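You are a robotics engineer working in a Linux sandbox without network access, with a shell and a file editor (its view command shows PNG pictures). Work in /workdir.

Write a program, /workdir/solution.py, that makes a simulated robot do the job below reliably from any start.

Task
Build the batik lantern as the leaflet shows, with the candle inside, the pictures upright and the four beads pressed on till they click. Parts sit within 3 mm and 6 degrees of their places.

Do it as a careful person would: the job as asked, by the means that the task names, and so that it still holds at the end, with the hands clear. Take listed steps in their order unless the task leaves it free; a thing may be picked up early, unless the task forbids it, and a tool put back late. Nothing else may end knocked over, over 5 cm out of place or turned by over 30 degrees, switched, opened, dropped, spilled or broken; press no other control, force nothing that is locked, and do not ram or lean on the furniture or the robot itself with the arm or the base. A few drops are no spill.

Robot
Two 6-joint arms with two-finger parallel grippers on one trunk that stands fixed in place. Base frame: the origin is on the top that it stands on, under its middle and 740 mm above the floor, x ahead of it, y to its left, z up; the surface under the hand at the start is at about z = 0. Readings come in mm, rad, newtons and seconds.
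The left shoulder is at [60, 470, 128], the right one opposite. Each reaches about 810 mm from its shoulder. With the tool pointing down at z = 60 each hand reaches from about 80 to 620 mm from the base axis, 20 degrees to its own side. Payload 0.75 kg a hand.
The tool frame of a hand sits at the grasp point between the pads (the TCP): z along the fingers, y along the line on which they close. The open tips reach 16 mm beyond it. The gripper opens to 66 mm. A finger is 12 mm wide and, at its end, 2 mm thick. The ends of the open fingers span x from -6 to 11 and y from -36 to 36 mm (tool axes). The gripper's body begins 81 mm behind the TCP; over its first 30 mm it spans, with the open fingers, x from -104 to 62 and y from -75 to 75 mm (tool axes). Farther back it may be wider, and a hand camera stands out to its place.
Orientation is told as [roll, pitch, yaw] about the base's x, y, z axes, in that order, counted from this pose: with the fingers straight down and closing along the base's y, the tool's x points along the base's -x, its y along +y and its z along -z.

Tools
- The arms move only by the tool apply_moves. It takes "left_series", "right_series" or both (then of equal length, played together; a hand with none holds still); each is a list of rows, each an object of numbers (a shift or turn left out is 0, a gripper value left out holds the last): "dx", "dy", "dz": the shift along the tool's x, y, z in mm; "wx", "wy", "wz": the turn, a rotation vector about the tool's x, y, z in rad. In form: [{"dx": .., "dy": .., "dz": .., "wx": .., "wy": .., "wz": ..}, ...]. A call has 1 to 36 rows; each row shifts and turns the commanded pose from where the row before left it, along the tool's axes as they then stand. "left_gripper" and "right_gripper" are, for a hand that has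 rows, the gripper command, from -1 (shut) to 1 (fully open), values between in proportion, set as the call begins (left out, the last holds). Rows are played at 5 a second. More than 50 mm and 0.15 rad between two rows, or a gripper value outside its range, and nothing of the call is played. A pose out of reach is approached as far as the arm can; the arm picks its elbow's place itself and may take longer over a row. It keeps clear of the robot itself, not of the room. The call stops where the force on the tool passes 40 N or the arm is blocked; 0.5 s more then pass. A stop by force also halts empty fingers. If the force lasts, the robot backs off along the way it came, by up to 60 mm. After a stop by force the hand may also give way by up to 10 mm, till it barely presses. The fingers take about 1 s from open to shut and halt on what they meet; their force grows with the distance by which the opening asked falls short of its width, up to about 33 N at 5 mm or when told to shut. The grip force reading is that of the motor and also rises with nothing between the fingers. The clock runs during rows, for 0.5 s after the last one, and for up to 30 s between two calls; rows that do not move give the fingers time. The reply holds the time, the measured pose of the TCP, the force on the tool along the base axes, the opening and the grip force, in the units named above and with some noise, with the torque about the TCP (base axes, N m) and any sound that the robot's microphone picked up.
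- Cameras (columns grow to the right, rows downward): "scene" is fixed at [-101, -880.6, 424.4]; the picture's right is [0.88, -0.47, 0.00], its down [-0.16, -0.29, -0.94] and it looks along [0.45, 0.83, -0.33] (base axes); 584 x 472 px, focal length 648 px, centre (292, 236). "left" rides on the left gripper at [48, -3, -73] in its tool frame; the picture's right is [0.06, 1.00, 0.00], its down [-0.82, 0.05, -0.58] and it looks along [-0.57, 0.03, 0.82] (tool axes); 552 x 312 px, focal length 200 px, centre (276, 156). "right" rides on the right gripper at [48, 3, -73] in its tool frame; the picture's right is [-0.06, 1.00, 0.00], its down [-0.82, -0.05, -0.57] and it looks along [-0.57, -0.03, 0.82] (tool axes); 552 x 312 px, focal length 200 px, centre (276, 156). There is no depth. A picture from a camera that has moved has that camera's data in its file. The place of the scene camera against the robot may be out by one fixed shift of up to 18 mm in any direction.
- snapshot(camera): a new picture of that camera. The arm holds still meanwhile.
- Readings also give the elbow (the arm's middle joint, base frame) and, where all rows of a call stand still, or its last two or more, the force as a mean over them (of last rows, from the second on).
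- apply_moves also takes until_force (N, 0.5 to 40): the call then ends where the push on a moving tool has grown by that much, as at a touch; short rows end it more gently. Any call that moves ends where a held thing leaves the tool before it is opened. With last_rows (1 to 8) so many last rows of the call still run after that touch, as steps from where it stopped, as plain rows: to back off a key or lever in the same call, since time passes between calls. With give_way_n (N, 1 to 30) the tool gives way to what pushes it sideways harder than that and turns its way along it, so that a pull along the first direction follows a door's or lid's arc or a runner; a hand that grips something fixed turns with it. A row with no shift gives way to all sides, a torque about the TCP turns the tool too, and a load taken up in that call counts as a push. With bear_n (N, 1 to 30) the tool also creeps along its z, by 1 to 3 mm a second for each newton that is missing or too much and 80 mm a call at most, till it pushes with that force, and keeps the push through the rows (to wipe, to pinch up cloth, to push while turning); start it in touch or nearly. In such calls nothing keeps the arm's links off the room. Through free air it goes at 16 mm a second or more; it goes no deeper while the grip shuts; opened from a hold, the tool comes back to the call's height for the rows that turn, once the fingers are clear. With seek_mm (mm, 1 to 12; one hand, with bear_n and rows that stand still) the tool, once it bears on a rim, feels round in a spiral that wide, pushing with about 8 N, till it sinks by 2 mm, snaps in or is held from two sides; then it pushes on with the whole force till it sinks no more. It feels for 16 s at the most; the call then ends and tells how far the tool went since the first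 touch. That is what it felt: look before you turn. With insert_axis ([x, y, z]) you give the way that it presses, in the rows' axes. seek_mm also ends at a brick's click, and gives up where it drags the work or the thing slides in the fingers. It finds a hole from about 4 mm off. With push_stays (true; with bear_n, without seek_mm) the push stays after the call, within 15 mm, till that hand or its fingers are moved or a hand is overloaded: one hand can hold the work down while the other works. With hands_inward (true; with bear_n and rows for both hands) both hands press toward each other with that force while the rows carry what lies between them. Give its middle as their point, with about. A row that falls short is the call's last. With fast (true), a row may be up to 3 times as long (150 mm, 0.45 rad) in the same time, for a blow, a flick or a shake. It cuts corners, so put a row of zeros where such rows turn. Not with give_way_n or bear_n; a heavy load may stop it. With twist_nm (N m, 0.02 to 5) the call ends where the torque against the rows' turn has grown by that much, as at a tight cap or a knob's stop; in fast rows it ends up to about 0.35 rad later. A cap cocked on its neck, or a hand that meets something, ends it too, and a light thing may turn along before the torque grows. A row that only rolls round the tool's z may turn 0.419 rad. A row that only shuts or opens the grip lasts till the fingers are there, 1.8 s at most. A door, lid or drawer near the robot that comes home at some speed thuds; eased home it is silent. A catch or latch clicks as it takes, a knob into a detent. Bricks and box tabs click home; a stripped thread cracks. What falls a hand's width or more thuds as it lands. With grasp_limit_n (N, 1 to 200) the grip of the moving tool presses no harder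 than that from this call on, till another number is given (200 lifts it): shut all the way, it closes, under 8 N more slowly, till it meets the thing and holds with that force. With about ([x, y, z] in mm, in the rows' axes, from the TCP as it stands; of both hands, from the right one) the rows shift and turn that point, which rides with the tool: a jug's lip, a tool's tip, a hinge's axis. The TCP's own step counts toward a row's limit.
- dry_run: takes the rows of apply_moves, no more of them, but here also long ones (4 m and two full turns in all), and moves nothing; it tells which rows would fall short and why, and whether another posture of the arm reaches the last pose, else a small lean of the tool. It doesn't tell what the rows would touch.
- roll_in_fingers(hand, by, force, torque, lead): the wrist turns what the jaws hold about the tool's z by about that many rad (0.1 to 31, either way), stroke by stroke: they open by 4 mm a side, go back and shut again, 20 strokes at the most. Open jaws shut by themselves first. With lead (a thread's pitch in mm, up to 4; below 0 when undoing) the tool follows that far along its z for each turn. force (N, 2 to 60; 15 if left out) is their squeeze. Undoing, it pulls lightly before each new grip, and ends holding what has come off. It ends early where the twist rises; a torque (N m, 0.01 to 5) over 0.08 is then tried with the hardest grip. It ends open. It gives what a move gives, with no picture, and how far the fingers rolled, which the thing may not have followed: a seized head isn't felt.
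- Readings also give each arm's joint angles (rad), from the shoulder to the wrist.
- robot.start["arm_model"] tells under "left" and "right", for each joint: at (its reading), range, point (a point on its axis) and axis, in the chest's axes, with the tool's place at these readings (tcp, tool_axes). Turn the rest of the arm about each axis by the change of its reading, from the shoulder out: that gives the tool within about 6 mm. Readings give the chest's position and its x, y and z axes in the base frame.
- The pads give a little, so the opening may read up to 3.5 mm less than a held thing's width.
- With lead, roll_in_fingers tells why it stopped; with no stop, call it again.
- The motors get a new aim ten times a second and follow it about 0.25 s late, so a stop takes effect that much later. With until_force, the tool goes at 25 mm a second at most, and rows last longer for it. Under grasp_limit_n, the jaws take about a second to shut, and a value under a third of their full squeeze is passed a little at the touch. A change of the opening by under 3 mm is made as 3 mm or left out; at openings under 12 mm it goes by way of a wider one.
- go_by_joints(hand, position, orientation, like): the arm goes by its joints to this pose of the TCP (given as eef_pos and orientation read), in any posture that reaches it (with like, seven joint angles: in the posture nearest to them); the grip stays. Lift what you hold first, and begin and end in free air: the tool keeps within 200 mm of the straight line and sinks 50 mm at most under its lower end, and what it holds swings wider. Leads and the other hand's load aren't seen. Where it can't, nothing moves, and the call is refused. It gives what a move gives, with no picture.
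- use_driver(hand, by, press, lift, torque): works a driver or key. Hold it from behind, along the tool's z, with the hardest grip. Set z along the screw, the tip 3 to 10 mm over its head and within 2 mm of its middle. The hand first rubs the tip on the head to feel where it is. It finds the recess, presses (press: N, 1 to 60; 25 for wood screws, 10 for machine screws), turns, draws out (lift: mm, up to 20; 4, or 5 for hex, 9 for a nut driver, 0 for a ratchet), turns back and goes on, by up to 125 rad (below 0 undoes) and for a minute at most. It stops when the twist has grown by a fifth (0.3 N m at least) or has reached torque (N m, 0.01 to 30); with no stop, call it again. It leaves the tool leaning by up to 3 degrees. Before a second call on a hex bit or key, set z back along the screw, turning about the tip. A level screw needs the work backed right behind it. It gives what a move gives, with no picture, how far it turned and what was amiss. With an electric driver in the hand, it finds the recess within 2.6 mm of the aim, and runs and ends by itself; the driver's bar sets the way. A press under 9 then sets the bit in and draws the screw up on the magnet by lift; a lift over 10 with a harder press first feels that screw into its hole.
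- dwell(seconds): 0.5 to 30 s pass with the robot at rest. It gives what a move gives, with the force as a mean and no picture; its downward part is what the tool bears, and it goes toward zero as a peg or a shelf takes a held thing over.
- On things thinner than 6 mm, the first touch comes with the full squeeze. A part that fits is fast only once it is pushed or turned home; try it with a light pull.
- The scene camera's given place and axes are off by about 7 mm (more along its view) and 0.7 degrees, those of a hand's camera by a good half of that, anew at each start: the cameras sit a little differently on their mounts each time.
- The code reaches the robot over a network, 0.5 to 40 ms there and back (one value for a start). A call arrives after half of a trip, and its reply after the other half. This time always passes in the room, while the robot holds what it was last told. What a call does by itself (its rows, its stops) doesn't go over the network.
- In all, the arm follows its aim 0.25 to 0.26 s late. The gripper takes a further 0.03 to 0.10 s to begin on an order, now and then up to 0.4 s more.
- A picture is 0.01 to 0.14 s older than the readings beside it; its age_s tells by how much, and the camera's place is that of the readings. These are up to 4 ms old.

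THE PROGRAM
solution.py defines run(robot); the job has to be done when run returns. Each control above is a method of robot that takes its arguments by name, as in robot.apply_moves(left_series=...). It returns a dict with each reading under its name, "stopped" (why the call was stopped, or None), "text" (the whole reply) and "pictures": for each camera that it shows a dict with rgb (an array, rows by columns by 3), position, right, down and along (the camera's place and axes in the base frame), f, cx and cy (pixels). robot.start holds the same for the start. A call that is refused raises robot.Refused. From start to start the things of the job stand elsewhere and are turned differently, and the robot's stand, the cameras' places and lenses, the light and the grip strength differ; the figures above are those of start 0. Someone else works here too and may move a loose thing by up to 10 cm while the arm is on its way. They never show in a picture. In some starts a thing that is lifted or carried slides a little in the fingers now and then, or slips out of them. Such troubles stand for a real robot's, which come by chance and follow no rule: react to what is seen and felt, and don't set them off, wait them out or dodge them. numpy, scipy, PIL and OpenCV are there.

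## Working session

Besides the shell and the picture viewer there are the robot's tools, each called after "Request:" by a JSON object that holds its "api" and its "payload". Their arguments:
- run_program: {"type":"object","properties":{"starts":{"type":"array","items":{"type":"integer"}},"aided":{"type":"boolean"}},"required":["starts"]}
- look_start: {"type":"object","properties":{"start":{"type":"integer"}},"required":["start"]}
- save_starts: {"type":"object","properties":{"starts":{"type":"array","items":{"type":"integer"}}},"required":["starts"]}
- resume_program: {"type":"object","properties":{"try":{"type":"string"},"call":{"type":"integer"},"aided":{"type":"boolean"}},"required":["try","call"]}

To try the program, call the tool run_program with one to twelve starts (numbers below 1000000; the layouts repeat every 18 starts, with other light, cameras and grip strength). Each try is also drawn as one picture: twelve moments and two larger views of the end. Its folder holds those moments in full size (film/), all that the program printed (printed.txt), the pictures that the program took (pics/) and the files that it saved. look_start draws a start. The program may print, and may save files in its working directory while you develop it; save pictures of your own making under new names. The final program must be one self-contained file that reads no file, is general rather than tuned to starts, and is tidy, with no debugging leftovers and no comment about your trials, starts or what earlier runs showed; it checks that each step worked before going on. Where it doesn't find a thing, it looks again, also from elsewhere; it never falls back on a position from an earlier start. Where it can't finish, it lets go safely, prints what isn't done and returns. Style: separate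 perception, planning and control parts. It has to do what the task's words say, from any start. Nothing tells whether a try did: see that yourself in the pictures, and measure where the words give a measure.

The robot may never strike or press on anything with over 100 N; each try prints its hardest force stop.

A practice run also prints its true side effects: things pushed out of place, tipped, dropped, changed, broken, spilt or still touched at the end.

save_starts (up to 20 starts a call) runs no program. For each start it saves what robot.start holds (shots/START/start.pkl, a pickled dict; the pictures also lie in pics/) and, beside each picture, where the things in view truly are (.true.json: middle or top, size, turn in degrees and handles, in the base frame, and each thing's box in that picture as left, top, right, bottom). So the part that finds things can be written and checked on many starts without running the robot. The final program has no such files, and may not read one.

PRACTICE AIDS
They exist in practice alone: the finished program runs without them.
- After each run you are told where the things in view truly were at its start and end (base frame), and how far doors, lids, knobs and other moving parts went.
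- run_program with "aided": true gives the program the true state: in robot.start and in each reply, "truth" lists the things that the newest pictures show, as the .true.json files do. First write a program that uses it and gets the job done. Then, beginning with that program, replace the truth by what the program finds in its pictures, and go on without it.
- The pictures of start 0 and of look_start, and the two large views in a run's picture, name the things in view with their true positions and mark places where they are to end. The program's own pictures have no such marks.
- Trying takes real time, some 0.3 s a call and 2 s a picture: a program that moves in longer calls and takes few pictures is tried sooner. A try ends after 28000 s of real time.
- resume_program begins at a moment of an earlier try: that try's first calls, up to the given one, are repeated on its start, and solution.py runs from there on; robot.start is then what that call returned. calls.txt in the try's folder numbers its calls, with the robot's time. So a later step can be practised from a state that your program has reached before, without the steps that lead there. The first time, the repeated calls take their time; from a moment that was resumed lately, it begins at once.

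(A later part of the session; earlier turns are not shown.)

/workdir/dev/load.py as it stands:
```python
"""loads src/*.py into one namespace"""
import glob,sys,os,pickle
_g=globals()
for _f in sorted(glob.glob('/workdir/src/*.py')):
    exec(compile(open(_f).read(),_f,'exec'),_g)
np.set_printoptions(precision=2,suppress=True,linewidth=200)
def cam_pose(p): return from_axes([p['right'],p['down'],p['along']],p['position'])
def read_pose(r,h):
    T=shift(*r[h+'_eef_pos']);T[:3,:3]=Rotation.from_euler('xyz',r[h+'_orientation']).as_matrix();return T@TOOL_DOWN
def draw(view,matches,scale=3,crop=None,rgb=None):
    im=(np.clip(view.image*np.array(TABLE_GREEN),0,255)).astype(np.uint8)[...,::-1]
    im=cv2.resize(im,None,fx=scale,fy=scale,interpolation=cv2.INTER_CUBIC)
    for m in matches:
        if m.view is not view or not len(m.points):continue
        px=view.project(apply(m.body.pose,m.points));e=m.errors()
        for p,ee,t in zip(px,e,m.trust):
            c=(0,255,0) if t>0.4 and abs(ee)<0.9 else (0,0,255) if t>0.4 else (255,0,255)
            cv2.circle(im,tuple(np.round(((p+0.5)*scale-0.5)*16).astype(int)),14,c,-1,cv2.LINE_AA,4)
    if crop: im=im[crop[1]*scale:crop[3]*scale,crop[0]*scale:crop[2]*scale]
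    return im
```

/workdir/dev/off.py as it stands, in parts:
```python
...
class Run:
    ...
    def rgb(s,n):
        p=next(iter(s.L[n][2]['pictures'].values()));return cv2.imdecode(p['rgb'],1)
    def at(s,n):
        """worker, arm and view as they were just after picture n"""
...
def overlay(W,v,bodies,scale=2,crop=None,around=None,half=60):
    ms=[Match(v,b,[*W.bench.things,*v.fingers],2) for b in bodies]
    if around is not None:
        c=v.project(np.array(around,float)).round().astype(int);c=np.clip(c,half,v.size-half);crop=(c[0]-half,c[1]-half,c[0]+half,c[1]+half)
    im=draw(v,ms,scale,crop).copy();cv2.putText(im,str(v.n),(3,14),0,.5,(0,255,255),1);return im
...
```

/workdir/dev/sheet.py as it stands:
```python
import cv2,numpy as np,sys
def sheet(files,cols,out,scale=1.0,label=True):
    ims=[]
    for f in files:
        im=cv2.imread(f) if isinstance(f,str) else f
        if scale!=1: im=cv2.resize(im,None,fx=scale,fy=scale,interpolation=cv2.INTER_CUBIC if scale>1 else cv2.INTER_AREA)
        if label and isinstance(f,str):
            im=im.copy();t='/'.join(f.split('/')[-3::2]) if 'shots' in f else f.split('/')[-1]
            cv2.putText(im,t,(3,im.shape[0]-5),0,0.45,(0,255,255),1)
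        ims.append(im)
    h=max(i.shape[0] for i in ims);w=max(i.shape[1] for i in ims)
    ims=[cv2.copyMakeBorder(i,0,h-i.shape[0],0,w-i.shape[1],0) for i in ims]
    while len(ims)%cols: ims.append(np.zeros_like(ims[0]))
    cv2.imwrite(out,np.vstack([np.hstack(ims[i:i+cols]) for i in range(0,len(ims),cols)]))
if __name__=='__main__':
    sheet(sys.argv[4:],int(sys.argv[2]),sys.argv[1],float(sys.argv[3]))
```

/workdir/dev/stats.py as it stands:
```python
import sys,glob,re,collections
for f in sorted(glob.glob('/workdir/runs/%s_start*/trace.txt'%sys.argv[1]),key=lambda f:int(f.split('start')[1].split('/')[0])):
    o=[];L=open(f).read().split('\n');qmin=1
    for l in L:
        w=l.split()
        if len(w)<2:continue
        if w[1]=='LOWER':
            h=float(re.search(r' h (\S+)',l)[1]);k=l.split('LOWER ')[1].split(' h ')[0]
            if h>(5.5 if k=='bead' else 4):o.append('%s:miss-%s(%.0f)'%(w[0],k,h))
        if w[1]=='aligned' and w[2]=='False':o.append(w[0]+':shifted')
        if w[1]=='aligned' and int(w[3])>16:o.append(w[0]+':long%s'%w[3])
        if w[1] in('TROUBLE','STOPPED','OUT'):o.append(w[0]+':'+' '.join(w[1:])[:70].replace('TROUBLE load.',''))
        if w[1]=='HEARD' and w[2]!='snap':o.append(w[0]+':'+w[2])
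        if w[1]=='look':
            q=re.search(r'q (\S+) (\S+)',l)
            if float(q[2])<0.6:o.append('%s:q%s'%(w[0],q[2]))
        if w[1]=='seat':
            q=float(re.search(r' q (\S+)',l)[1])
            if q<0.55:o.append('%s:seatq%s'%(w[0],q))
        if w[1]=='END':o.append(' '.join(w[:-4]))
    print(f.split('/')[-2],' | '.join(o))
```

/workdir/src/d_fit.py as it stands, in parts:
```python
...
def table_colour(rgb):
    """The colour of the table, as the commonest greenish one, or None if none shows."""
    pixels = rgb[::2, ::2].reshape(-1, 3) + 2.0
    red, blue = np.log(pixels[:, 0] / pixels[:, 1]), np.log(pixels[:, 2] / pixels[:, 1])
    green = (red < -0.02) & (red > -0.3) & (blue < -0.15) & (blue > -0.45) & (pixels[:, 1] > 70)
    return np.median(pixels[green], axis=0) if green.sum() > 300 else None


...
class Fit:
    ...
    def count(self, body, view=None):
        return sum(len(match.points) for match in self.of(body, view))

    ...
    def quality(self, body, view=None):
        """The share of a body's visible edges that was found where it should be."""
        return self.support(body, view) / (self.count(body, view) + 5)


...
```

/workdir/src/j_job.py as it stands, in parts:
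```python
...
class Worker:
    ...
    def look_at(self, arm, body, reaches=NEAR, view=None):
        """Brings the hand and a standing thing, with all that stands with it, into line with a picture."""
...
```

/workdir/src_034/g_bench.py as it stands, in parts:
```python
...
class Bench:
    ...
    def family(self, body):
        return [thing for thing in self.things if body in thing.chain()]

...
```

Request:
{"api": "run_program", "payload": {"starts": [19,20,22,23,24,25,26,27,30,31,33,34], "aided": true}}

```text
start 19: the program ran to its end; ended at 957 s after 579 calls; force stops 0; side effects: none; picture: runs/035_start19/film.png
truly, at the start (base frame, mm): lantern base middle [208.0, -10.0, 9.0], turned -175.0 degrees; battery candle middle [411.0, 285.0, 25.0], turned -9.0 degrees; grooved post middle [317.0, 269.0, 72.0], turned -88.0 degrees; grooved post middle [319.0, 214.0, 72.0], turned 2.0 degrees; grooved post middle [322.0, 159.0, 72.0], turned -88.0 degrees; grooved post middle [324.0, 104.0, 72.0], turned -178.0 degrees; flower pane middle [302.0, -249.0, 58.0], turned -105.0 degrees; flower pane middle [328.0, -359.0, 58.0], turned -105.0 degrees; fish pane middle [276.0, -345.0, 58.0], turned -105.0 degrees; fish pane middle [354.0, -263.0, 58.0], turned -105.0 degrees; lantern roof middle [106.0, -217.0, 22.0], turned 79.0 degrees; corner bead middle [260.0, 94.0, 9.0], turned -150.0 degrees; corner bead middle [202.0, 286.0, 9.0], turned 179.0 degrees; corner bead middle [459.0, -36.0, 9.0], turned -70.0 degrees; corner bead middle [387.0, -97.0, 9.0], turned 166.0 degrees; post rack middle [320.0, 186.0, 8.0], turned -88.0 degrees
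truly, at the end (base frame, mm): lantern base middle [179.0, -54.0, 9.0], turned -135.0 degrees; grooved post middle [120.0, -54.0, 72.0], turned -45.0 degrees; grooved post middle [179.0, -113.0, 72.0], turned 45.0 degrees; grooved post middle [239.0, -54.0, 72.0], turned 135.0 degrees; grooved post middle [179.0, 5.0, 72.0], turned -135.0 degrees; flower pane middle [150.0, -84.0, 70.0], turned -44.0 degrees; fish pane middle [209.0, -84.0, 70.0], turned -135.0 degrees; lantern roof middle [179.0, -54.0, 145.0], turned 45.0 degrees; corner bead middle [179.0, 5.0, 138.0], turned 115.0 degrees; corner bead middle [120.0, -54.0, 138.0], turned 73.0 degrees; corner bead middle [179.0, -113.0, 138.0], turned -5.0 degrees; corner bead middle [239.0, -54.0, 138.0], turned 139.0 degrees; pane rack middle [316.0, -305.0, 12.0], turned -105.0 degrees; post rack middle [320.0, 186.0, 8.0], turned -87.0 degrees
Trouble: the roof slipped out of the fingers.
The lantern is built.

start 20: the program ran to its end; ended at 966 s after 599 calls; force stops 0; side effects: none; picture: runs/035_start20/film.png
truly, at the start (base frame, mm): lantern base middle [137.0, -17.0, 9.0], turned -5.0 degrees; battery candle middle [62.0, 114.0, 25.0], turned 145.0 degrees; grooved post middle [293.0, 454.0, 72.0], turned -78.0 degrees; grooved post middle [304.0, 400.0, 72.0], turned 12.0 degrees; grooved post middle [316.0, 346.0, 72.0], turned -78.0 degrees; grooved post middle [327.0, 293.0, 72.0], turned -168.0 degrees; flower pane middle [331.0, -247.0, 58.0], turned -93.0 degrees; flower pane middle [380.0, -350.0, 58.0], turned -93.0 degrees; fish pane middle [326.0, -347.0, 58.0], turned -93.0 degrees; fish pane middle [385.0, -250.0, 58.0], turned -93.0 degrees;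 lantern roof middle [340.0, -42.0, 22.0], turned -106.0 degrees; corner bead middle [271.0, 150.0, 9.0], turned 67.0 degrees; corner bead middle [343.0, 119.0, 9.0], turned -51.0 degrees; corner bead middle [138.0, 169.0, 9.0], turned -148.0 degrees; corner bead middle [234.0, 108.0, 9.0], turned -35.0 degrees; pane rack middle [356.0, -299.0, 12.0], turned -93.0 degrees
truly, at the end (base frame, mm): lantern base middle [178.0, -45.0, 9.0], turned -46.0 degrees; grooved post middle [180.0, 15.0, 72.0], turned -137.0 degrees; grooved post middle [237.0, -46.0, 72.0], turned 134.0 degrees; grooved post middle [119.0, -43.0, 72.0], turned -46.0 degrees; fish pane middle [150.0, -14.0, 70.0], turned -136.0 degrees; lantern roof middle [178.0, -44.0, 145.0], turned -136.0 degrees; corner bead middle [180.0, 14.0, 138.0], turned 55.0 degrees; corner bead middle [237.0, -46.0, 138.0], turned -22.0 degrees; corner bead middle [119.0, -43.0, 138.0], turned -96.0 degrees; corner bead middle [177.0, -104.0, 138.0], turned 8.0 degrees; post rack middle [307.0, 374.0, 8.0], turned -78.0 degrees; pane rack middle [355.0, -299.0, 12.0], turned -93.0 degrees
The lantern is built.

start 22: the program ran to its end; ended at 881 s after 541 calls; force stops 0; side effects: none; picture: runs/035_start22/film.png
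truly, at the start (base frame, mm): lantern base middle [63.0, 141.0, 9.0], turned 72.0 degrees; battery candle middle [439.0, -34.0, 25.0], turned 31.0 degrees; grooved post middle [302.0, 185.0, 72.0], turned -75.0 degrees; grooved post middle [317.0, 132.0, 72.0], turned 15.0 degrees; grooved post middle [332.0, 79.0, 72.0], turned -75.0 degrees; grooved post middle [346.0, 26.0, 72.0], turned -165.0 degrees; flower pane middle [314.0, -345.0, 58.0], turned -88.0 degrees; flower pane middle [371.0, -444.0, 58.0], turned -88.0 degrees; fish pane middle [317.0, -445.0, 58.0], turned -88.0 degrees; fish pane middle [368.0, -344.0, 58.0], turned -88.0 degrees; lantern roof middle [310.0, -150.0, 22.0], turned -141.0 degrees; corner bead middle [446.0, 288.0, 9.0], turned 47.0 degrees; corner bead middle [321.0, 397.0, 9.0], turned -121.0 degrees; corner bead middle [454.0, 152.0, 9.0], turned 68.0 degrees; corner bead middle [377.0, -37.0, 9.0], turned 39.0 degrees; post rack middle [324.0, 105.0, 8.0], turned -75.0 degrees
truly, at the end (base frame, mm): lantern base middle [187.0, -23.0, 9.0], turned 30.0 degrees; grooved post middle [130.0, -8.0, 72.0], turned -60.0 degrees; grooved post middle [172.0, -80.0, 72.0], turned 30.0 degrees; grooved post middle [203.0, 34.0, 72.0], turned -150.0 degrees; grooved post middle [244.0, -39.0, 72.0], turned 120.0 degrees; flower pane middle [151.0, -44.0, 70.0], turned -60.0 degrees; fish pane middle [208.0, -59.0, 70.0], turned -150.0 degrees; lantern roof middle [187.0, -23.0, 145.0], turned -60.0 degrees; corner bead middle [172.0, -80.0, 138.0], turned -9.0 degrees; corner bead middle [130.0, -8.0, 138.0], turned -143.0 degrees; corner bead middle [203.0, 34.0, 138.0], turned 162.0 degrees; corner bead middle [244.0, -39.0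, 138.0], turned -30.0 degrees; pane rack middle [342.0, -394.0, 12.0], turned -88.0 degrees; post rack middle [325.0, 105.0, 8.0], turned -75.0 degrees
The lantern is built.

start 23: the program ran to its end; ended at 960 s after 587 calls; force stops 0; side effects: none; picture: runs/035_start23/film.png
truly, at the start (base frame, mm): lantern base middle [376.0, 100.0, 9.0], turned -135.0 degrees; battery candle middle [397.0, -64.0, 25.0], turned 174.0 degrees; grooved post middle [330.0, 432.0, 72.0], turned -105.0 degrees; grooved post middle [317.0, 379.0, 72.0], turned -15.0 degrees; grooved post middle [303.0, 326.0, 72.0], turned -105.0 degrees; grooved post middle [289.0, 272.0, 72.0], turned 165.0 degrees; flower pane middle [266.0, -86.0, 58.0], turned -117.0 degrees; flower pane middle [268.0, -200.0, 58.0], turned -117.0 degrees; fish pane middle [220.0, -175.0, 58.0], turned -117.0 degrees; fish pane middle [314.0, -111.0, 58.0], turned -117.0 degrees; lantern roof middle [128.0, 128.0, 22.0], turned 160.0 degrees; corner bead middle [245.0, 513.0, 9.0], turned 9.0 degrees; corner bead middle [205.0, 318.0, 9.0], turned -14.0 degrees; corner bead middle [407.0, 473.0, 9.0], turned 117.0 degrees; corner bead middle [212.0, 369.0, 9.0], turned 85.0 degrees; pane rack middle [267.0, -143.0, 12.0], turned -117.0 degrees
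truly, at the end (base frame, mm): lantern base middle [172.0, -36.0, 9.0], turned 45.0 degrees; grooved post middle [231.0, -35.0, 72.0], turned 135.0 degrees; grooved post middle [171.0, 24.0, 72.0], turned -134.0 degrees; grooved post middle [112.0, -36.0, 72.0], turned -45.0 degrees; fish pane middle [142.0, -6.0, 70.0], turned -134.0 degrees; lantern roof middle [172.0, -35.0, 145.0], turned 45.0 degrees; corner bead middle [231.0, -35.0, 138.0], turned 154.0 degrees; corner bead middle [171.0, 24.0, 138.0], turned -35.0 degrees; corner bead middle [172.0, -95.0, 138.0], turned 26.0 degrees; corner bead middle [112.0, -36.0, 138.0], turned -106.0 degrees; post rack middle [308.0, 353.0, 8.0], turned -104.0 degrees; pane rack middle [267.0, -144.0, 12.0], turned -117.0 degrees
The lantern is built.

start 24: the program ran to its end; ended at 961 s after 637 calls; force stops 0; side effects: none; picture: runs/035_start24/film.png
truly, at the start (base frame, mm): lantern base middle [137.0, -111.0, 9.0], turned 60.0 degrees; battery candle middle [360.0, -160.0, 25.0], turned -93.0 degrees; grooved post middle [348.0, 259.0, 72.0], turned -103.0 degrees; grooved post middle [335.0, 206.0, 72.0], turned -13.0 degrees; grooved post middle [323.0, 152.0, 72.0], turned -103.0 degrees; grooved post middle [311.0, 98.0, 72.0], turned 167.0 degrees; flower pane middle [392.0, -298.0, 58.0], turned -106.0 degrees; flower pane middle [417.0, -409.0, 58.0], turned -106.0 degrees; fish pane middle [365.0, -394.0, 58.0], turned -106.0 degrees; fish pane middle [444.0, -312.0, 58.0], turned -106.0 degrees; lantern roof middle [230.0, -292.0, 22.0], turned -173.0 degrees; corner bead middle [214.0, 64.0, 9.0], turned -38.0 degrees; corner bead middle [288.0, -83.0, 9.0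], turned -143.0 degrees; corner bead middle [61.0, 262.0, 9.0], turned 35.0 degrees; corner bead middle [345.0, -111.0, 9.0], turned 71.0 degrees; post rack middle [329.0, 179.0, 8.0], turned -103.0 degrees
truly, at the end (base frame, mm): lantern base middle [183.0, -18.0, 9.0], turned 30.0 degrees; grooved post middle [199.0, 39.0, 72.0], turned -150.0 degrees; grooved post middle [168.0, -76.0, 72.0], turned 29.0 degrees; grooved post middle [126.0, -2.0, 72.0], turned -60.0 degrees; grooved post middle [241.0, -34.0, 72.0], turned 120.0 degrees; flower pane middle [147.0, -39.0, 70.0], turned -60.0 degrees; fish pane middle [163.0, 18.0, 70.0], turned -151.0 degrees; lantern roof middle [184.0, -18.0, 145.0], turned -150.0 degrees; corner bead middle [199.0, 39.0, 138.0], turned -134.0 degrees; corner bead middle [168.0, -76.0, 138.0], turned 121.0 degrees; corner bead middle [126.0, -2.0, 138.0], turned 84.0 degrees; corner bead middle [241.0, -34.0, 138.0], turned 26.0 degrees; pane rack middle [406.0, -353.0, 12.0], turned -106.0 degrees; post rack middle [329.0, 179.0, 8.0], turned -103.0 degrees
The lantern is built.

start 25: the program ran to its end; ended at 991 s after 626 calls; force stops 0; side effects: none; picture: runs/035_start25/film.png
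truly, at the start (base frame, mm): lantern base middle [390.0, -173.0, 9.0], turned 32.0 degrees; battery candle middle [106.0, 279.0, 25.0], turned 4.0 degrees; grooved post middle [349.0, 200.0, 72.0], turned -92.0 degrees; grooved post middle [348.0, 145.0, 72.0], turned -2.0 degrees; grooved post middle [346.0, 90.0, 72.0], turned -92.0 degrees; grooved post middle [344.0, 35.0, 72.0], turned 178.0 degrees; flower pane middle [469.0, -334.0, 58.0], turned -116.0 degrees; flower pane middle [473.0, -448.0, 58.0], turned -116.0 degrees; fish pane middle [424.0, -424.0, 58.0], turned -116.0 degrees; fish pane middle [517.0, -358.0, 58.0], turned -116.0 degrees; lantern roof middle [140.0, -264.0, 22.0], turned -57.0 degrees; corner bead middle [206.0, 22.0, 9.0], turned -80.0 degrees; corner bead middle [467.0, 132.0, 9.0], turned 96.0 degrees; corner bead middle [261.0, 157.0, 9.0], turned -60.0 degrees; post rack middle [347.0, 118.0, 8.0], turned -92.0 degrees; pane rack middle [471.0, -391.0, 12.0], turned -116.0 degrees
truly, at the end (base frame, mm): lantern base middle [185.0, -21.0, 9.0], turned 30.0 degrees; grooved post middle [127.0, -5.0, 72.0], turned -60.0 degrees; grooved post middle [169.0, -78.0, 72.0], turned 30.0 degrees; grooved post middle [200.0, 36.0, 72.0], turned -151.0 degrees; grooved post middle [242.0, -36.0, 72.0], turned 120.0 degrees; flower pane middle [148.0, -41.0, 70.0], turned -60.0 degrees; fish pane middle [206.0, -57.0, 70.0], turned -150.0 degrees; fish pane middle [164.0, 16.0, 70.0], turned -150.0 degrees; lantern roof middle [184.0, -21.0, 145.0], turned -60.0 degrees; corner bead middle [242.0, -36.0, 138.0], turned 38.0 degrees; corner bead middle [200.0, 37.0, 138.0], turned -7.0 degrees; corner bead middle [127.0, -5.0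, 138.0], turned -127.0 degrees; corner bead middle [169.0, -78.0, 138.0], turned -108.0 degrees; pane rack middle [469.0, -391.0, 12.0], turned -116.0 degrees; post rack middle [347.0, 118.0, 8.0], turned -92.0 degrees
The lantern is built.

start 26: the program ran to its end; ended at 1273 s after 766 calls; force stops 0; side effects: none; picture: runs/035_start26/film.png
truly, at the start (base frame, mm): lantern base middle [291.0, -70.0, 9.0], turned 28.0 degrees; battery candle middle [464.0, 91.0, 25.0], turned 1.0 degrees; grooved post middle [334.0, 241.0, 72.0], turned -92.0 degrees; grooved post middle [332.0, 186.0, 72.0], turned -2.0 degrees; grooved post middle [330.0, 131.0, 72.0], turned -92.0 degrees; grooved post middle [328.0, 76.0, 72.0], turned 178.0 degrees; flower pane middle [388.0, -291.0, 58.0], turned -75.0 degrees; flower pane middle [466.0, -374.0, 58.0], turned -75.0 degrees; fish pane middle [414.0, -387.0, 58.0], turned -75.0 degrees; fish pane middle [441.0, -277.0, 58.0], turned -75.0 degrees; lantern roof middle [159.0, -310.0, 22.0], turned 47.0 degrees; corner bead middle [115.0, -36.0, 9.0], turned -93.0 degrees; corner bead middle [69.0, 262.0, 9.0], turned 162.0 degrees; corner bead middle [353.0, 334.0, 9.0], turned -98.0 degrees; corner bead middle [71.0, 83.0, 9.0], turned 82.0 degrees; post rack middle [331.0, 159.0, 8.0], turned -92.0 degrees
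truly, at the end (base frame, mm): lantern base middle [187.0, -21.0, 9.0], turned 30.0 degrees; grooved post middle [202.0, 36.0, 72.0], turned -150.0 degrees; grooved post middle [244.0, -36.0, 72.0], turned 120.0 degrees; grooved post middle [129.0, -7.0, 72.0], turned -60.0 degrees; fish pane middle [166.0, 15.0, 70.0], turned -149.0 degrees; lantern roof middle [186.0, -22.0, 145.0], turned 31.0 degrees; corner bead middle [244.0, -36.0, 138.0], turned -66.0 degrees; corner bead middle [202.0, 36.0, 138.0], turned -156.0 degrees; corner bead middle [172.0, -79.0, 138.0], turned 110.0 degrees; pane rack middle [426.0, -333.0, 12.0], turned -75.0 degrees; post rack middle [330.0, 159.0, 8.0], turned -92.0 degrees
Trouble: the base slipped out of the fingers.
Trouble: the roof slipped out of the fingers.
The lantern is built.

start 27: the program ran to its end; ended at 1090 s after 650 calls; force stops 0; side effects: none; picture: runs/035_start27/film.png
truly, at the start (base frame, mm): lantern base middle [215.0, -64.0, 9.0], turned 26.0 degrees; battery candle middle [78.0, 165.0, 25.0], turned -54.0 degrees; grooved post middle [264.0, 313.0, 72.0], turned -98.0 degrees; grooved post middle [257.0, 258.0, 72.0], turned -8.0 degrees; grooved post middle [249.0, 204.0, 72.0], turned -98.0 degrees; grooved post middle [241.0, 149.0, 72.0], turned 172.0 degrees; flower pane middle [370.0, -243.0, 58.0], turned -80.0 degrees; flower pane middle [440.0, -333.0, 58.0], turned -80.0 degrees; fish pane middle [387.0, -342.0, 58.0], turned -80.0 degrees; fish pane middle [423.0, -234.0, 58.0], turned -80.0 degrees; lantern roof middle [116.0, -251.0, 22.0], turned 6.0 degrees; corner bead middle [50.0, 256.0, 9.0], turned 70.0 degrees; corner bead middle [334.0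, 226.0, 9.0], turned -44.0 degrees; corner bead middle [374.0, 347.0, 9.0], turned -79.0 degrees; corner bead middle [407.0, -50.0, 9.0], turned -49.0 degrees; post rack middle [253.0, 231.0, 8.0], turned -98.0 degrees
truly, at the end (base frame, mm): lantern base middle [217.0, -64.0, 9.0], turned 27.0 degrees; grooved post middle [161.0, -46.0, 72.0], turned -63.0 degrees; grooved post middle [274.0, -83.0, 72.0], turned 117.0 degrees; grooved post middle [199.0, -121.0, 72.0], turned 27.0 degrees; fish pane middle [180.0, -84.0, 70.0], turned -63.0 degrees; lantern roof middle [217.0, -64.0, 145.0], turned 27.0 degrees; corner bead middle [161.0, -46.0, 138.0], turned -4.0 degrees; corner bead middle [236.0, -8.0, 138.0], turned -86.0 degrees; corner bead middle [274.0, -83.0, 138.0], turned -165.0 degrees; corner bead middle [199.0, -121.0, 138.0], turned -74.0 degrees; pane rack middle [404.0, -288.0, 12.0], turned -81.0 degrees; post rack middle [253.0, 231.0, 8.0], turned -98.0 degrees
Trouble: the fish pane did not stay where it was put.
The lantern is built.

start 30: the program ran to its end; ended at 877 s after 543 calls; force stops 0; side effects: none; picture: runs/035_start30/film.png
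truly, at the start (base frame, mm): lantern base middle [183.0, -56.0, 9.0], turned 123.0 degrees; battery candle middle [366.0, 257.0, 25.0], turned 115.0 degrees; grooved post middle [273.0, 257.0, 72.0], turned -85.0 degrees; grooved post middle [277.0, 202.0, 72.0], turned 5.0 degrees; grooved post middle [281.0, 147.0, 72.0], turned -85.0 degrees; grooved post middle [286.0, 92.0, 72.0], turned -175.0 degrees; flower pane middle [334.0, -301.0, 58.0], turned -105.0 degrees; flower pane middle [361.0, -411.0, 58.0], turned -105.0 degrees; fish pane middle [309.0, -398.0, 58.0], turned -105.0 degrees; fish pane middle [387.0, -314.0, 58.0], turned -105.0 degrees; lantern roof middle [83.0, -241.0, 22.0], turned 102.0 degrees; corner bead middle [205.0, 229.0, 9.0], turned -47.0 degrees; corner bead middle [267.0, 379.0, 9.0], turned -116.0 degrees; corner bead middle [305.0, 6.0, 9.0], turned -82.0 degrees; corner bead middle [400.0, -79.0, 9.0], turned -44.0 degrees; post rack middle [279.0, 175.0, 8.0], turned -85.0 degrees
truly, at the end (base frame, mm): lantern base middle [182.0, -55.0, 9.0], turned 123.0 degrees; grooved post middle [195.0, 3.0, 72.0], turned -147.0 degrees; grooved post middle [170.0, -113.0, 72.0], turned 33.0 degrees; grooved post middle [124.0, -43.0, 72.0], turned -57.0 degrees; fish pane middle [159.0, -20.0, 70.0], turned -148.0 degrees; lantern roof middle [182.0, -55.0, 145.0], turned 123.0 degrees; corner bead middle [124.0, -43.0, 138.0], turned -88.0 degrees; corner bead middle [195.0, 3.0, 138.0], turned 174.0 degrees; corner bead middle [170.0, -113.0, 138.0], turned -94.0 degrees; corner bead middle [241.0, -67.0, 138.0], turned -105.0 degrees; pane rack middle [347.0, -356.0, 12.0], turned -105.0 degrees; post rack middle [279.0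, 175.0, 8.0], turned -85.0 degrees
The lantern is built.

start 31: the program ran to its end; ended at 850 s after 513 calls; force stops 0; side effects: none; picture: runs/035_start31/film.png
truly, at the start (base frame, mm): lantern base middle [385.0, -131.0, 9.0], turned 97.0 degrees; battery candle middle [242.0, -173.0, 25.0], turned 49.0 degrees; grooved post middle [253.0, 235.0, 72.0], turned -80.0 degrees; grooved post middle [263.0, 181.0, 72.0], turned 10.0 degrees; grooved post middle [272.0, 127.0, 72.0], turned -80.0 degrees; grooved post middle [282.0, 73.0, 72.0], turned -170.0 degrees; flower pane middle [309.0, -301.0, 58.0], turned -65.0 degrees; flower pane middle [400.0, -369.0, 58.0], turned -65.0 degrees; fish pane middle [351.0, -392.0, 58.0], turned -65.0 degrees; fish pane middle [358.0, -279.0, 58.0], turned -65.0 degrees; lantern roof middle [126.0, -289.0, 22.0], turned -7.0 degrees; corner bead middle [353.0, 17.0, 9.0], turned 121.0 degrees; corner bead middle [119.0, 122.0, 9.0], turned 119.0 degrees; corner bead middle [241.0, 333.0, 9.0], turned 74.0 degrees; corner bead middle [406.0, 273.0, 9.0], turned 106.0 degrees; post rack middle [268.0, 154.0, 8.0], turned -80.0 degrees
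truly, at the end (base frame, mm): lantern base middle [175.0, -24.0, 9.0], turned 120.0 degrees; grooved post middle [118.0, -8.0, 72.0], turned -60.0 degrees; grooved post middle [160.0, -81.0, 72.0], turned 30.0 degrees; grooved post middle [191.0, 34.0, 72.0], turned -150.0 degrees; flower pane middle [139.0, -45.0, 70.0], turned -60.0 degrees; fish pane middle [155.0, 13.0, 70.0], turned -150.0 degrees; lantern roof middle [176.0, -23.0, 145.0], turned 30.0 degrees; corner bead middle [160.0, -81.0, 138.0], turned 91.0 degrees; corner bead middle [118.0, -8.0, 138.0], turned -42.0 degrees; corner bead middle [191.0, 33.0, 138.0], turned 27.0 degrees; corner bead middle [233.0, -39.0, 138.0], turned 98.0 degrees; pane rack middle [355.0, -336.0, 12.0], turned -65.0 degrees; post rack middle [268.0, 154.0, 8.0], turned -80.0 degrees
The lantern is built.

start 33: the program ran to its end; ended at 999 s after 600 calls; force stops 0; side effects: none; picture: runs/035_start33/film.png
truly, at the start (base frame, mm): lantern base middle [303.0, 29.0, 9.0], turned -122.0 degrees; battery candle middle [452.0, 382.0, 25.0], turned 18.0 degrees; grooved post middle [322.0, 340.0, 72.0], turned -89.0 degrees; grooved post middle [323.0, 285.0, 72.0], turned 1.0 degrees; grooved post middle [324.0, 230.0, 72.0], turned -89.0 degrees; grooved post middle [326.0, 175.0, 72.0], turned -179.0 degrees; flower pane middle [354.0, -288.0, 58.0], turned -64.0 degrees; flower pane middle [446.0, -355.0, 58.0], turned -64.0 degrees; fish pane middle [397.0, -379.0, 58.0], turned -64.0 degrees; fish pane middle [403.0, -265.0, 58.0], turned -64.0 degrees; lantern roof middle [103.0, -127.0, 22.0], turned 174.0 degrees; corner bead middle [73.0, 13.0, 9.0], turned 21.0 degrees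; corner bead middle [388.0, 332.0, 9.0], turned 124.0 degrees; corner bead middle [493.0, 165.0, 9.0], turned -43.0 degrees; corner bead middle [149.0, 286.0, 9.0], turned 141.0 degrees; post rack middle [324.0, 257.0, 8.0], turned -89.0 degrees
truly, at the end (base frame, mm): lantern base middle [231.0, -47.0, 9.0], turned -166.0 degrees; grooved post middle [181.0, -17.0, 72.0], turned -76.0 degrees; grooved post middle [262.0, 4.0, 72.0], turned -166.0 degrees; grooved post middle [283.0, -78.0, 72.0], turned 104.0 degrees; flower pane middle [221.0, -7.0, 70.0], turned 14.0 degrees; lantern roof middle [231.0, -47.0, 145.0], turned -166.0 degrees; corner bead middle [201.0, -98.0, 138.0], turned -114.0 degrees; corner bead middle [180.0, -17.0, 138.0], turned 66.0 degrees; corner bead middle [283.0, -78.0, 138.0], turned -86.0 degrees; corner bead middle [262.0, 4.0, 138.0], turned 110.0 degrees; pane rack middle [398.0, -322.0, 12.0], turned -65.0 degrees; post rack middle [323.0, 257.0, 8.0], turned -88.0 degrees
The lantern is built.

start 34: the program ran to its end; ended at 929 s after 582 calls; force stops 0; side effects: none; picture: runs/035_start34/film.png
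truly, at the start (base frame, mm): lantern base middle [221.0, -244.0, 9.0], turned -26.0 degrees; battery candle middle [144.0, 239.0, 25.0], turned -103.0 degrees; grooved post middle [438.0, 253.0, 72.0], turned -89.0 degrees; grooved post middle [439.0, 198.0, 72.0], turned 1.0 degrees; grooved post middle [439.0, 143.0, 72.0], turned -89.0 degrees; grooved post middle [440.0, 88.0, 72.0], turned -179.0 degrees; flower pane middle [415.0, -315.0, 58.0], turned -105.0 degrees; flower pane middle [441.0, -426.0, 58.0], turned -105.0 degrees; fish pane middle [389.0, -412.0, 58.0], turned -105.0 degrees; fish pane middle [467.0, -329.0, 58.0], turned -105.0 degrees; lantern roof middle [344.0, -19.0, 22.0], turned -83.0 degrees; corner bead middle [287.0, 196.0, 9.0], turned 173.0 degrees; corner bead middle [105.0, -1.0, 9.0], turned 128.0 degrees; corner bead middle [224.0, 188.0, 9.0], turned 3.0 degrees; corner bead middle [428.0, -114.0, 9.0], turned 163.0 degrees; pane rack middle [428.0, -371.0, 12.0], turned -105.0 degrees
truly, at the end (base frame, mm): lantern base middle [188.0, -20.0, 9.0], turned -62.0 degrees; grooved post middle [205.0, 37.0, 72.0], turned -152.0 degrees; grooved post middle [131.0, -3.0, 72.0], turned -62.0 degrees; grooved post middle [171.0, -76.0, 72.0], turned 28.0 degrees; flower pane middle [151.0, -40.0, 70.0], turned -61.0 degrees; fish pane middle [168.0, 17.0, 70.0], turned -152.0 degrees; lantern roof middle [188.0, -20.0, 145.0], turned -62.0 degrees; corner bead middle [131.0, -3.0, 138.0], turned 161.0 degrees; corner bead middle [205.0, 37.0, 138.0], turned 47.0 degrees; corner bead middle [171.0, -76.0, 138.0], turned -45.0 degrees; corner bead middle [245.0, -36.0, 138.0], turned 138.0 degrees; pane rack middle [429.0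, -371.0, 12.0], turned -105.0 degrees; post rack middle [439.0, 171.0, 8.0], turned -89.0 degrees
The lantern is built.
```

```bash
cd /workdir && python dev/stats.py 035; grep -B8 -A8 "TROUBLE" runs/035_start27/trace.txt | cut -c1-330; grep -B3 -A3 "TROUBLE" runs/035_start{19,26}/trace.txt | cut -c20-300
```

```text
035_start19 278:miss-flower pane(17) | 360:STOPPED stopped in row 7 (right hand): the held thing left the tool; t | 360:Lost: the roof slipped out of the fingers | 579 END []
035_start20 254:miss-flower pane(104) | 263:shifted | 437:seatq0.46 | 477:seatq0.47 | 569:seatq0.53 | 599 END []
035_start22 393:seatq0.5 | 510:seatq0.49 | 541 END []
035_start23 270:miss-flower pane(104) | 587 END []
035_start24 60:seatq0.41 | 306:shifted | 306:long20 | 332:shifted | 520:seatq0.49 | 599:seatq0.5 | 637 END []
035_start25 61:seatq0.42 | 84:seatq0.52 | 117:q0.57 | 205:shifted | 317:shifted | 317:long17 | 363:miss-flower pane(105) | 610:seatq0.41 | 626 END []
035_start26 81:STOPPED stopped in row 9 (right hand): the held thing left the tool; t | 81:Lost: the base slipped out of the fingers | 278:shifted | 390:shifted | 392:TROUBLE SQUARE [4.1, -0.1, 17.3, -0.1, -5.1, 0.0] | 395:q0.59 | 524:STOPPED stopped in row 7 (right hand): the held thing left the tool; t | 524:Lost: the roof slipped out of the fingers | 583:q0.59 | 613:seatq0.44 | 730:seatq0.47 | 766 END []
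035_start27 136:shifted | 357:q0.57 | 357:Lost: the fish pane did not stay where it was put | 439:q0.59 | 441:q0.49 | 447:q0.59 | 451:q0.50 | 453:q0.52 | 455:q0.53 | 457:q0.51 | 459:q0.53 | 474:q0.54 | 485:q0.56 | 509:seatq0.44 | 543:seatq0.51 | 584:seatq0.42 | 620:seatq0.44 | 650 END []
035_start30 127:miss-post(12) | 317:miss-fish pane(8) | 393:seatq0.54 | 437:seatq0.51 | 543 END []
035_start31 390:seatq0.47 | 499:seatq0.4 | 513 END []
035_start33 216:miss-post(11) | 458:seatq0.44 | 529:seatq0.46 | 569:seatq0.44 | 600 END []
035_start34 226:miss-post(12) | 390:q0.53 | 417:seatq0.5 | 510:miss-bead(7) | 582 END []
339     look base q 0.61 0.61 n 497 moved [-0.1, -0.3, -0.3, -0.1, 0.1, -0.0] err[-8, 1, 0] tilt0
341     seat [3.6, -0.1, 11.0, 0.1, -0.3, -0.1] q 0.72 n 158 err[-7, 0, -1] tilt0
341     look base q 0.60 0.60 n 497 moved [0.1, 0.0, -0.2, 0.1, -0.0, 0.0] err[-7, 0, 0] tilt0
343     seat [3.6, -0.1, 10.9, 0.1, -0.1, -0.1] q 0.72 n 159 err[-7, 0, 0] tilt0
343     look base q 0.61 0.61 n 505 moved [0.1, -0.0, 0.1, -0.0, -0.0, 0.1] err[-8, 0, 0] tilt0
343    aligned True 7 [0.1, 0.2, 0.6, 0.1, 0.2, 0.2]
353    LOWER fish pane h 0.1 free 2.8 [(-0.9, 1.2, 99.2, 2.6), (-0.6, 0.4, 87.9, 2.3), (0.6, -0.2, 74.2, 2.5), (-0.4, 0.4, 61.4, 2.4), (-0.6, -0.1, 47.9, 2.7), (0.9, 0.2, 32.0, 2.4), (0.6, -0.6, 19.5, 2.8), (-0.8, -0.5, 5.1, 2.5), (-0.7, -0.4, 1.0, 2.2), (-0.3, -0.4, 0.1, 11.2)]
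357     look fish pane q 0.02 0.57 n 925 moved [0.0, 0.2, 0.1, -1.2, 0.1, -0.3] err[-7, -1, 0] tilt0
357 TROUBLE load.Lost: the fish pane did not stay where it was put
436 SURVEY missing [] ['leaflet'] [('base', [211.0, -63.0], 'err[-7, 1, 0] tilt0'), ('roof', [112.0, -251.0], 'err[-4, 0, 0] tilt0'), ('post rack', [242.0, 233.0], ''), ('pane rack', [401.0, -283.0], 'err[-3, 5, 0] tilt0'), ('fish pane', [174.0, -83.0], 'err[-6, 0, -18] tilt0'), ('bead', [400.0, -45.0], 'err[-7, 5, 0] tilt0'), (
436 TAKE fish pane right cost 0.6 tilt 5 [174.0, -83.0] -> [174.0, -82.0]
439     look fish pane q 0.59 0.59 n 84 moved [-0.0, 0.8, -0.0, 0.0, 0.0, -0.2] err[-7, -1, -18] tilt0
441     look fish pane q 0.49 0.49 n 82 moved [0.1, 0.0, -0.5, -0.0, -0.1, 0.5] err[-7, -1, -18] tilt0
445   taken [3.9, 0.0, 11.2, 0.0, -0.1, 0.0] 3.0
447     seat [2.4, -0.3, -4.1, -0.1, 0.7, 0.0] q 0.76 n 184 err[-7, 3, -3] tilt0
447     look base q 0.59 0.59 n 367 moved [-0.2, -1.5, 0.6, -0.2, 0.4, 0.7] err[-4, 2, 0] tilt0
451     seat [2.5, -0.1, -5.9, 0.1, 0.5, -0.1] q 0.75 n 187 err[-5, 2, -3] tilt0
ace.txt-354     look roof q 0.92 0.92 n 378 moved [1.4, 0.6, 0.1, 0.3, -0.0, -0.1] err[-1, 4, 0] tilt0
ace.txt-356     look roof q 0.93 0.93 n 395 moved [0.0, -0.2, 0.3, -0.1, -0.0, 0.0] err[-1, 4, 0] tilt0
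ace.txt-360 STOPPED stopped in row 7 (right hand): the held thing left the tool; the commanded pose is now the measured one
ace.txt:360 TROUBLE load.Lost: the roof slipped out of the fingers
ace.txt-407 SURVEY missing [] ['leaflet'] [('base', [179.0, -52.0], 'err[0, 2, 0] tilt0'), ('roof', [106.0, -213.0], 'err[-1, 2, 0] tilt0'), ('post rack', [320.0, 189.0], ''), ('pane rack', [315.0, -303.0], 'err[-1, 2, 0] tilt0'), ('bead', [387.0, -95.0], 'err[0, 2, 0] tilt0'), ('
ace.txt-407 TAKE roof right cost 0.3 tilt 0 [106.0, -213.0] -> [179.0, -52.0]
ace.txt-410     look roof q 0.91 0.91 n 384 moved [1.0, 0.4, 0.4, 0.3, -0.2, -0.1] err[-1, 3, 0] tilt0

ace.txt-70     look base q 0.99 0.99 n 370 moved [1.2, -1.6, 0.8, -0.0, 0.1, -0.2] err[0, 0, 0] tilt0
ace.txt-72     look base q 0.99 0.99 n 408 moved [0.0, -0.1, -0.1, 0.0, -0.0, -0.0] err[0, 0, 0] tilt0
ace.txt-81 STOPPED stopped in row 9 (right hand): the held thing left the tool; the commanded pose is now the measured one
ace.txt:81 TROUBLE load.Lost: the base slipped out of the fingers
ace.txt-128 SURVEY missing [] ['leaflet'] [('base', [291.0, -73.0], 'err[-1, 1, 0] tilt0'), ('roof', [157.0, -308.0], 'err[-2, 2, 0] tilt0'), ('post rack', [329.0, 159.0], ''), ('pane rack', [425.0, -331.0], 'err[-2, 1, 0] tilt0'), ('candle', [463.0, 92.0], 'err[-1, 1, 0] tilt0'),
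ace.txt-128 STATION [185.0, -22.0, 0.0, 0.0, 0.0, 30.0]
ace.txt-128 TAKE base right cost 0.3 tilt 0 [291.0, -73.0] -> [185.0, -22.0]

ace.txt-390    aligned False 4 [7.0, 1.0, -4.1, 0.5, -3.9, 0.0]
ace.txt-392     seat [4.1, -0.1, 17.3, -0.1, -5.1, 0.0] q 0.94 n 124 err[1, 1, 1] tilt4
ace.txt-392     look base q 0.83 0.83 n 309 moved [0.7, -0.1, 0.6, -0.0, -0.1, 0.1] err[0, 1, 0] tilt0
ace.txt:392 TROUBLE SQUARE [4.1, -0.1, 17.3, -0.1, -5.1, 0.0]
ace.txt-395     look pane rack q 0.59 0.59 n 241 moved [-0.3, -0.2, 1.0, 0.0, -0.0, -0.0] err[-2, 1, 0] tilt0
ace.txt-399    LOWER flower pane h 2.2 free 7.0 [(-0.0, 1.5, 6.6, 3.0), (1.3, 4.3, 2.8, 10.7), (3.8, 5.4, 2.2, 14.5)]
ace.txt-403    LOWER flower pane h 0.6 free 7.2 [(-2.5, 1.5, 3.2, 2.7), (0.9, 3.5, 0.6, 12.2)]

ace.txt-515     look roof q 0.95 0.95 n 390 moved [-0.4, -2.0, -0.7, 0.0, 0.1, -0.2] err[-1, 1, 0] tilt0
ace.txt-517     look roof q 0.91 0.91 n 408 moved [-0.1, -0.2, -0.0, -0.1, 0.0, -0.1] err[-1, 1, 0] tilt0
ace.txt-524 STOPPED stopped in row 7 (right hand): the held thing left the tool; the commanded pose is now the measured one
ace.txt:524 TROUBLE load.Lost: the roof slipped out of the fingers
ace.txt-571 SURVEY missing [] ['leaflet'] [('base', [185.0, -20.0], 'err[-2, 1, 0] tilt0'), ('roof', [156.0, -309.0], 'err[-3, 2, 0] tilt0'), ('post rack', [329.0, 160.0], ''), ('pane rack', [424.0, -332.0], 'err[-2, 1, 0] tilt0'), ('bead', [70.0, 84.0], 'err[-1, 1, 0] tilt0'), ('
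ace.txt-571 TAKE roof right cost 0.3 tilt 0 [156.0, -309.0] -> [185.0, -20.0]
ace.txt-574     look roof q 0.94 0.94 n 393 moved [-0.3, -1.9, -0.8, 0.1, 0.0, -0.3] err[-2, 1, 0] tilt0
```

```bash
cd /workdir/dev && export OMP_NUM_THREADS=1 OPENBLAS_NUM_THREADS=1 && grep -h "LOWER.*pane" ../runs/035_start{19,30,20,23,25}/trace.txt | awk '$6>4' | cut -c1-420; cat > t43.py <<'E'
from off import *
r=Run('035_start27');ims=[]
for n in (343,357):
    W,a,v=r.at(n);b=W.bench.one('base')
    ims.append(overlay(W,v,[],2,(130,0,420,230)))
    f=W.look_at(a,b,WIDE);print([(t.name,round(f.quality(t),2),f.count(t)) for t in W.bench.family(b)])
    ims.append(overlay(W,v,W.bench.family(b),2,(130,0,420,230)))
print(table_colour(r.rgb(357)),table_colour(r.rgb(343)),table_colour(r.rgb(min(r.S))))
sheet(ims,2,'/workdir/v/a.png',1)
E
python t43.py
```

```text
278    LOWER flower pane h 17.4 free 3.4 [(-0.0, -0.5, 102.2, 2.6), (0.6, -0.3, 97.8, 2.5), (0.7, -0.2, 83.3, 2.0), (0.7, -0.2, 68.9, 1.6), (-0.3, -1.2, 55.6, 2.1), (-0.1, 0.2, 39.7, 0.9), (0.4, -0.8, 28.1, 2.3), (-0.6, -3.0, 17.4, 12.2)]
317    LOWER fish pane h 7.6 free 2.5 [(0.2, 0.6, 103.6, 2.3), (0.1, 0.4, 100.2, 2.5), (-0.3, 0.4, 94.4, 2.6), (0.4, 0.9, 81.7, 2.5), (-0.2, -0.7, 77.9, 2.5), (-0.2, -0.4, 61.8, 2.6), (-0.3, -0.1, 49.2, 2.6), (1.1, -0.0, 35.3, 2.7), (0.8, -0.6, 21.7, 3.0), (0.3, -0.3, 8.0, 3.9), (1.2, 4.3, 7.6, 18.3)]
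254    LOWER flower pane h 103.9 free 2.7 [(0.3, -3.3, 103.9, 11.9)]
270    LOWER flower pane h 103.8 free 2.9 [(0.5, -1.3, 103.8, 8.5)]
363    LOWER flower pane h 104.9 free 4.2 [(-0.7, -1.4, 104.7, 5.6), (-0.2, -1.0, 104.9, 6.1)]
[('base', 0.61, 502), ('post', 0.76, 28), ('post', 0.62, 56), ('post', 0.62, 58), ('post', 0.69, 23), ('flower pane', 0.69, 46), ('fish pane', 0.38, 132), ('flower pane', 0.33, 91), ('candle', 0.87, 34)]
[('base', 0.57, 925), ('post', 0.81, 75), ('post', 0.77, 122), ('post', 0.0, 22), ('post', 0.66, 120), ('flower pane', 0.72, 117), ('fish pane', 0.41, 216), ('fish pane', 0.02, 88), ('flower pane', 0.15, 64), ('candle', 0.92, 58)]
[145. 166. 125.] [140. 160. 120.] [137. 149. 109.]
```

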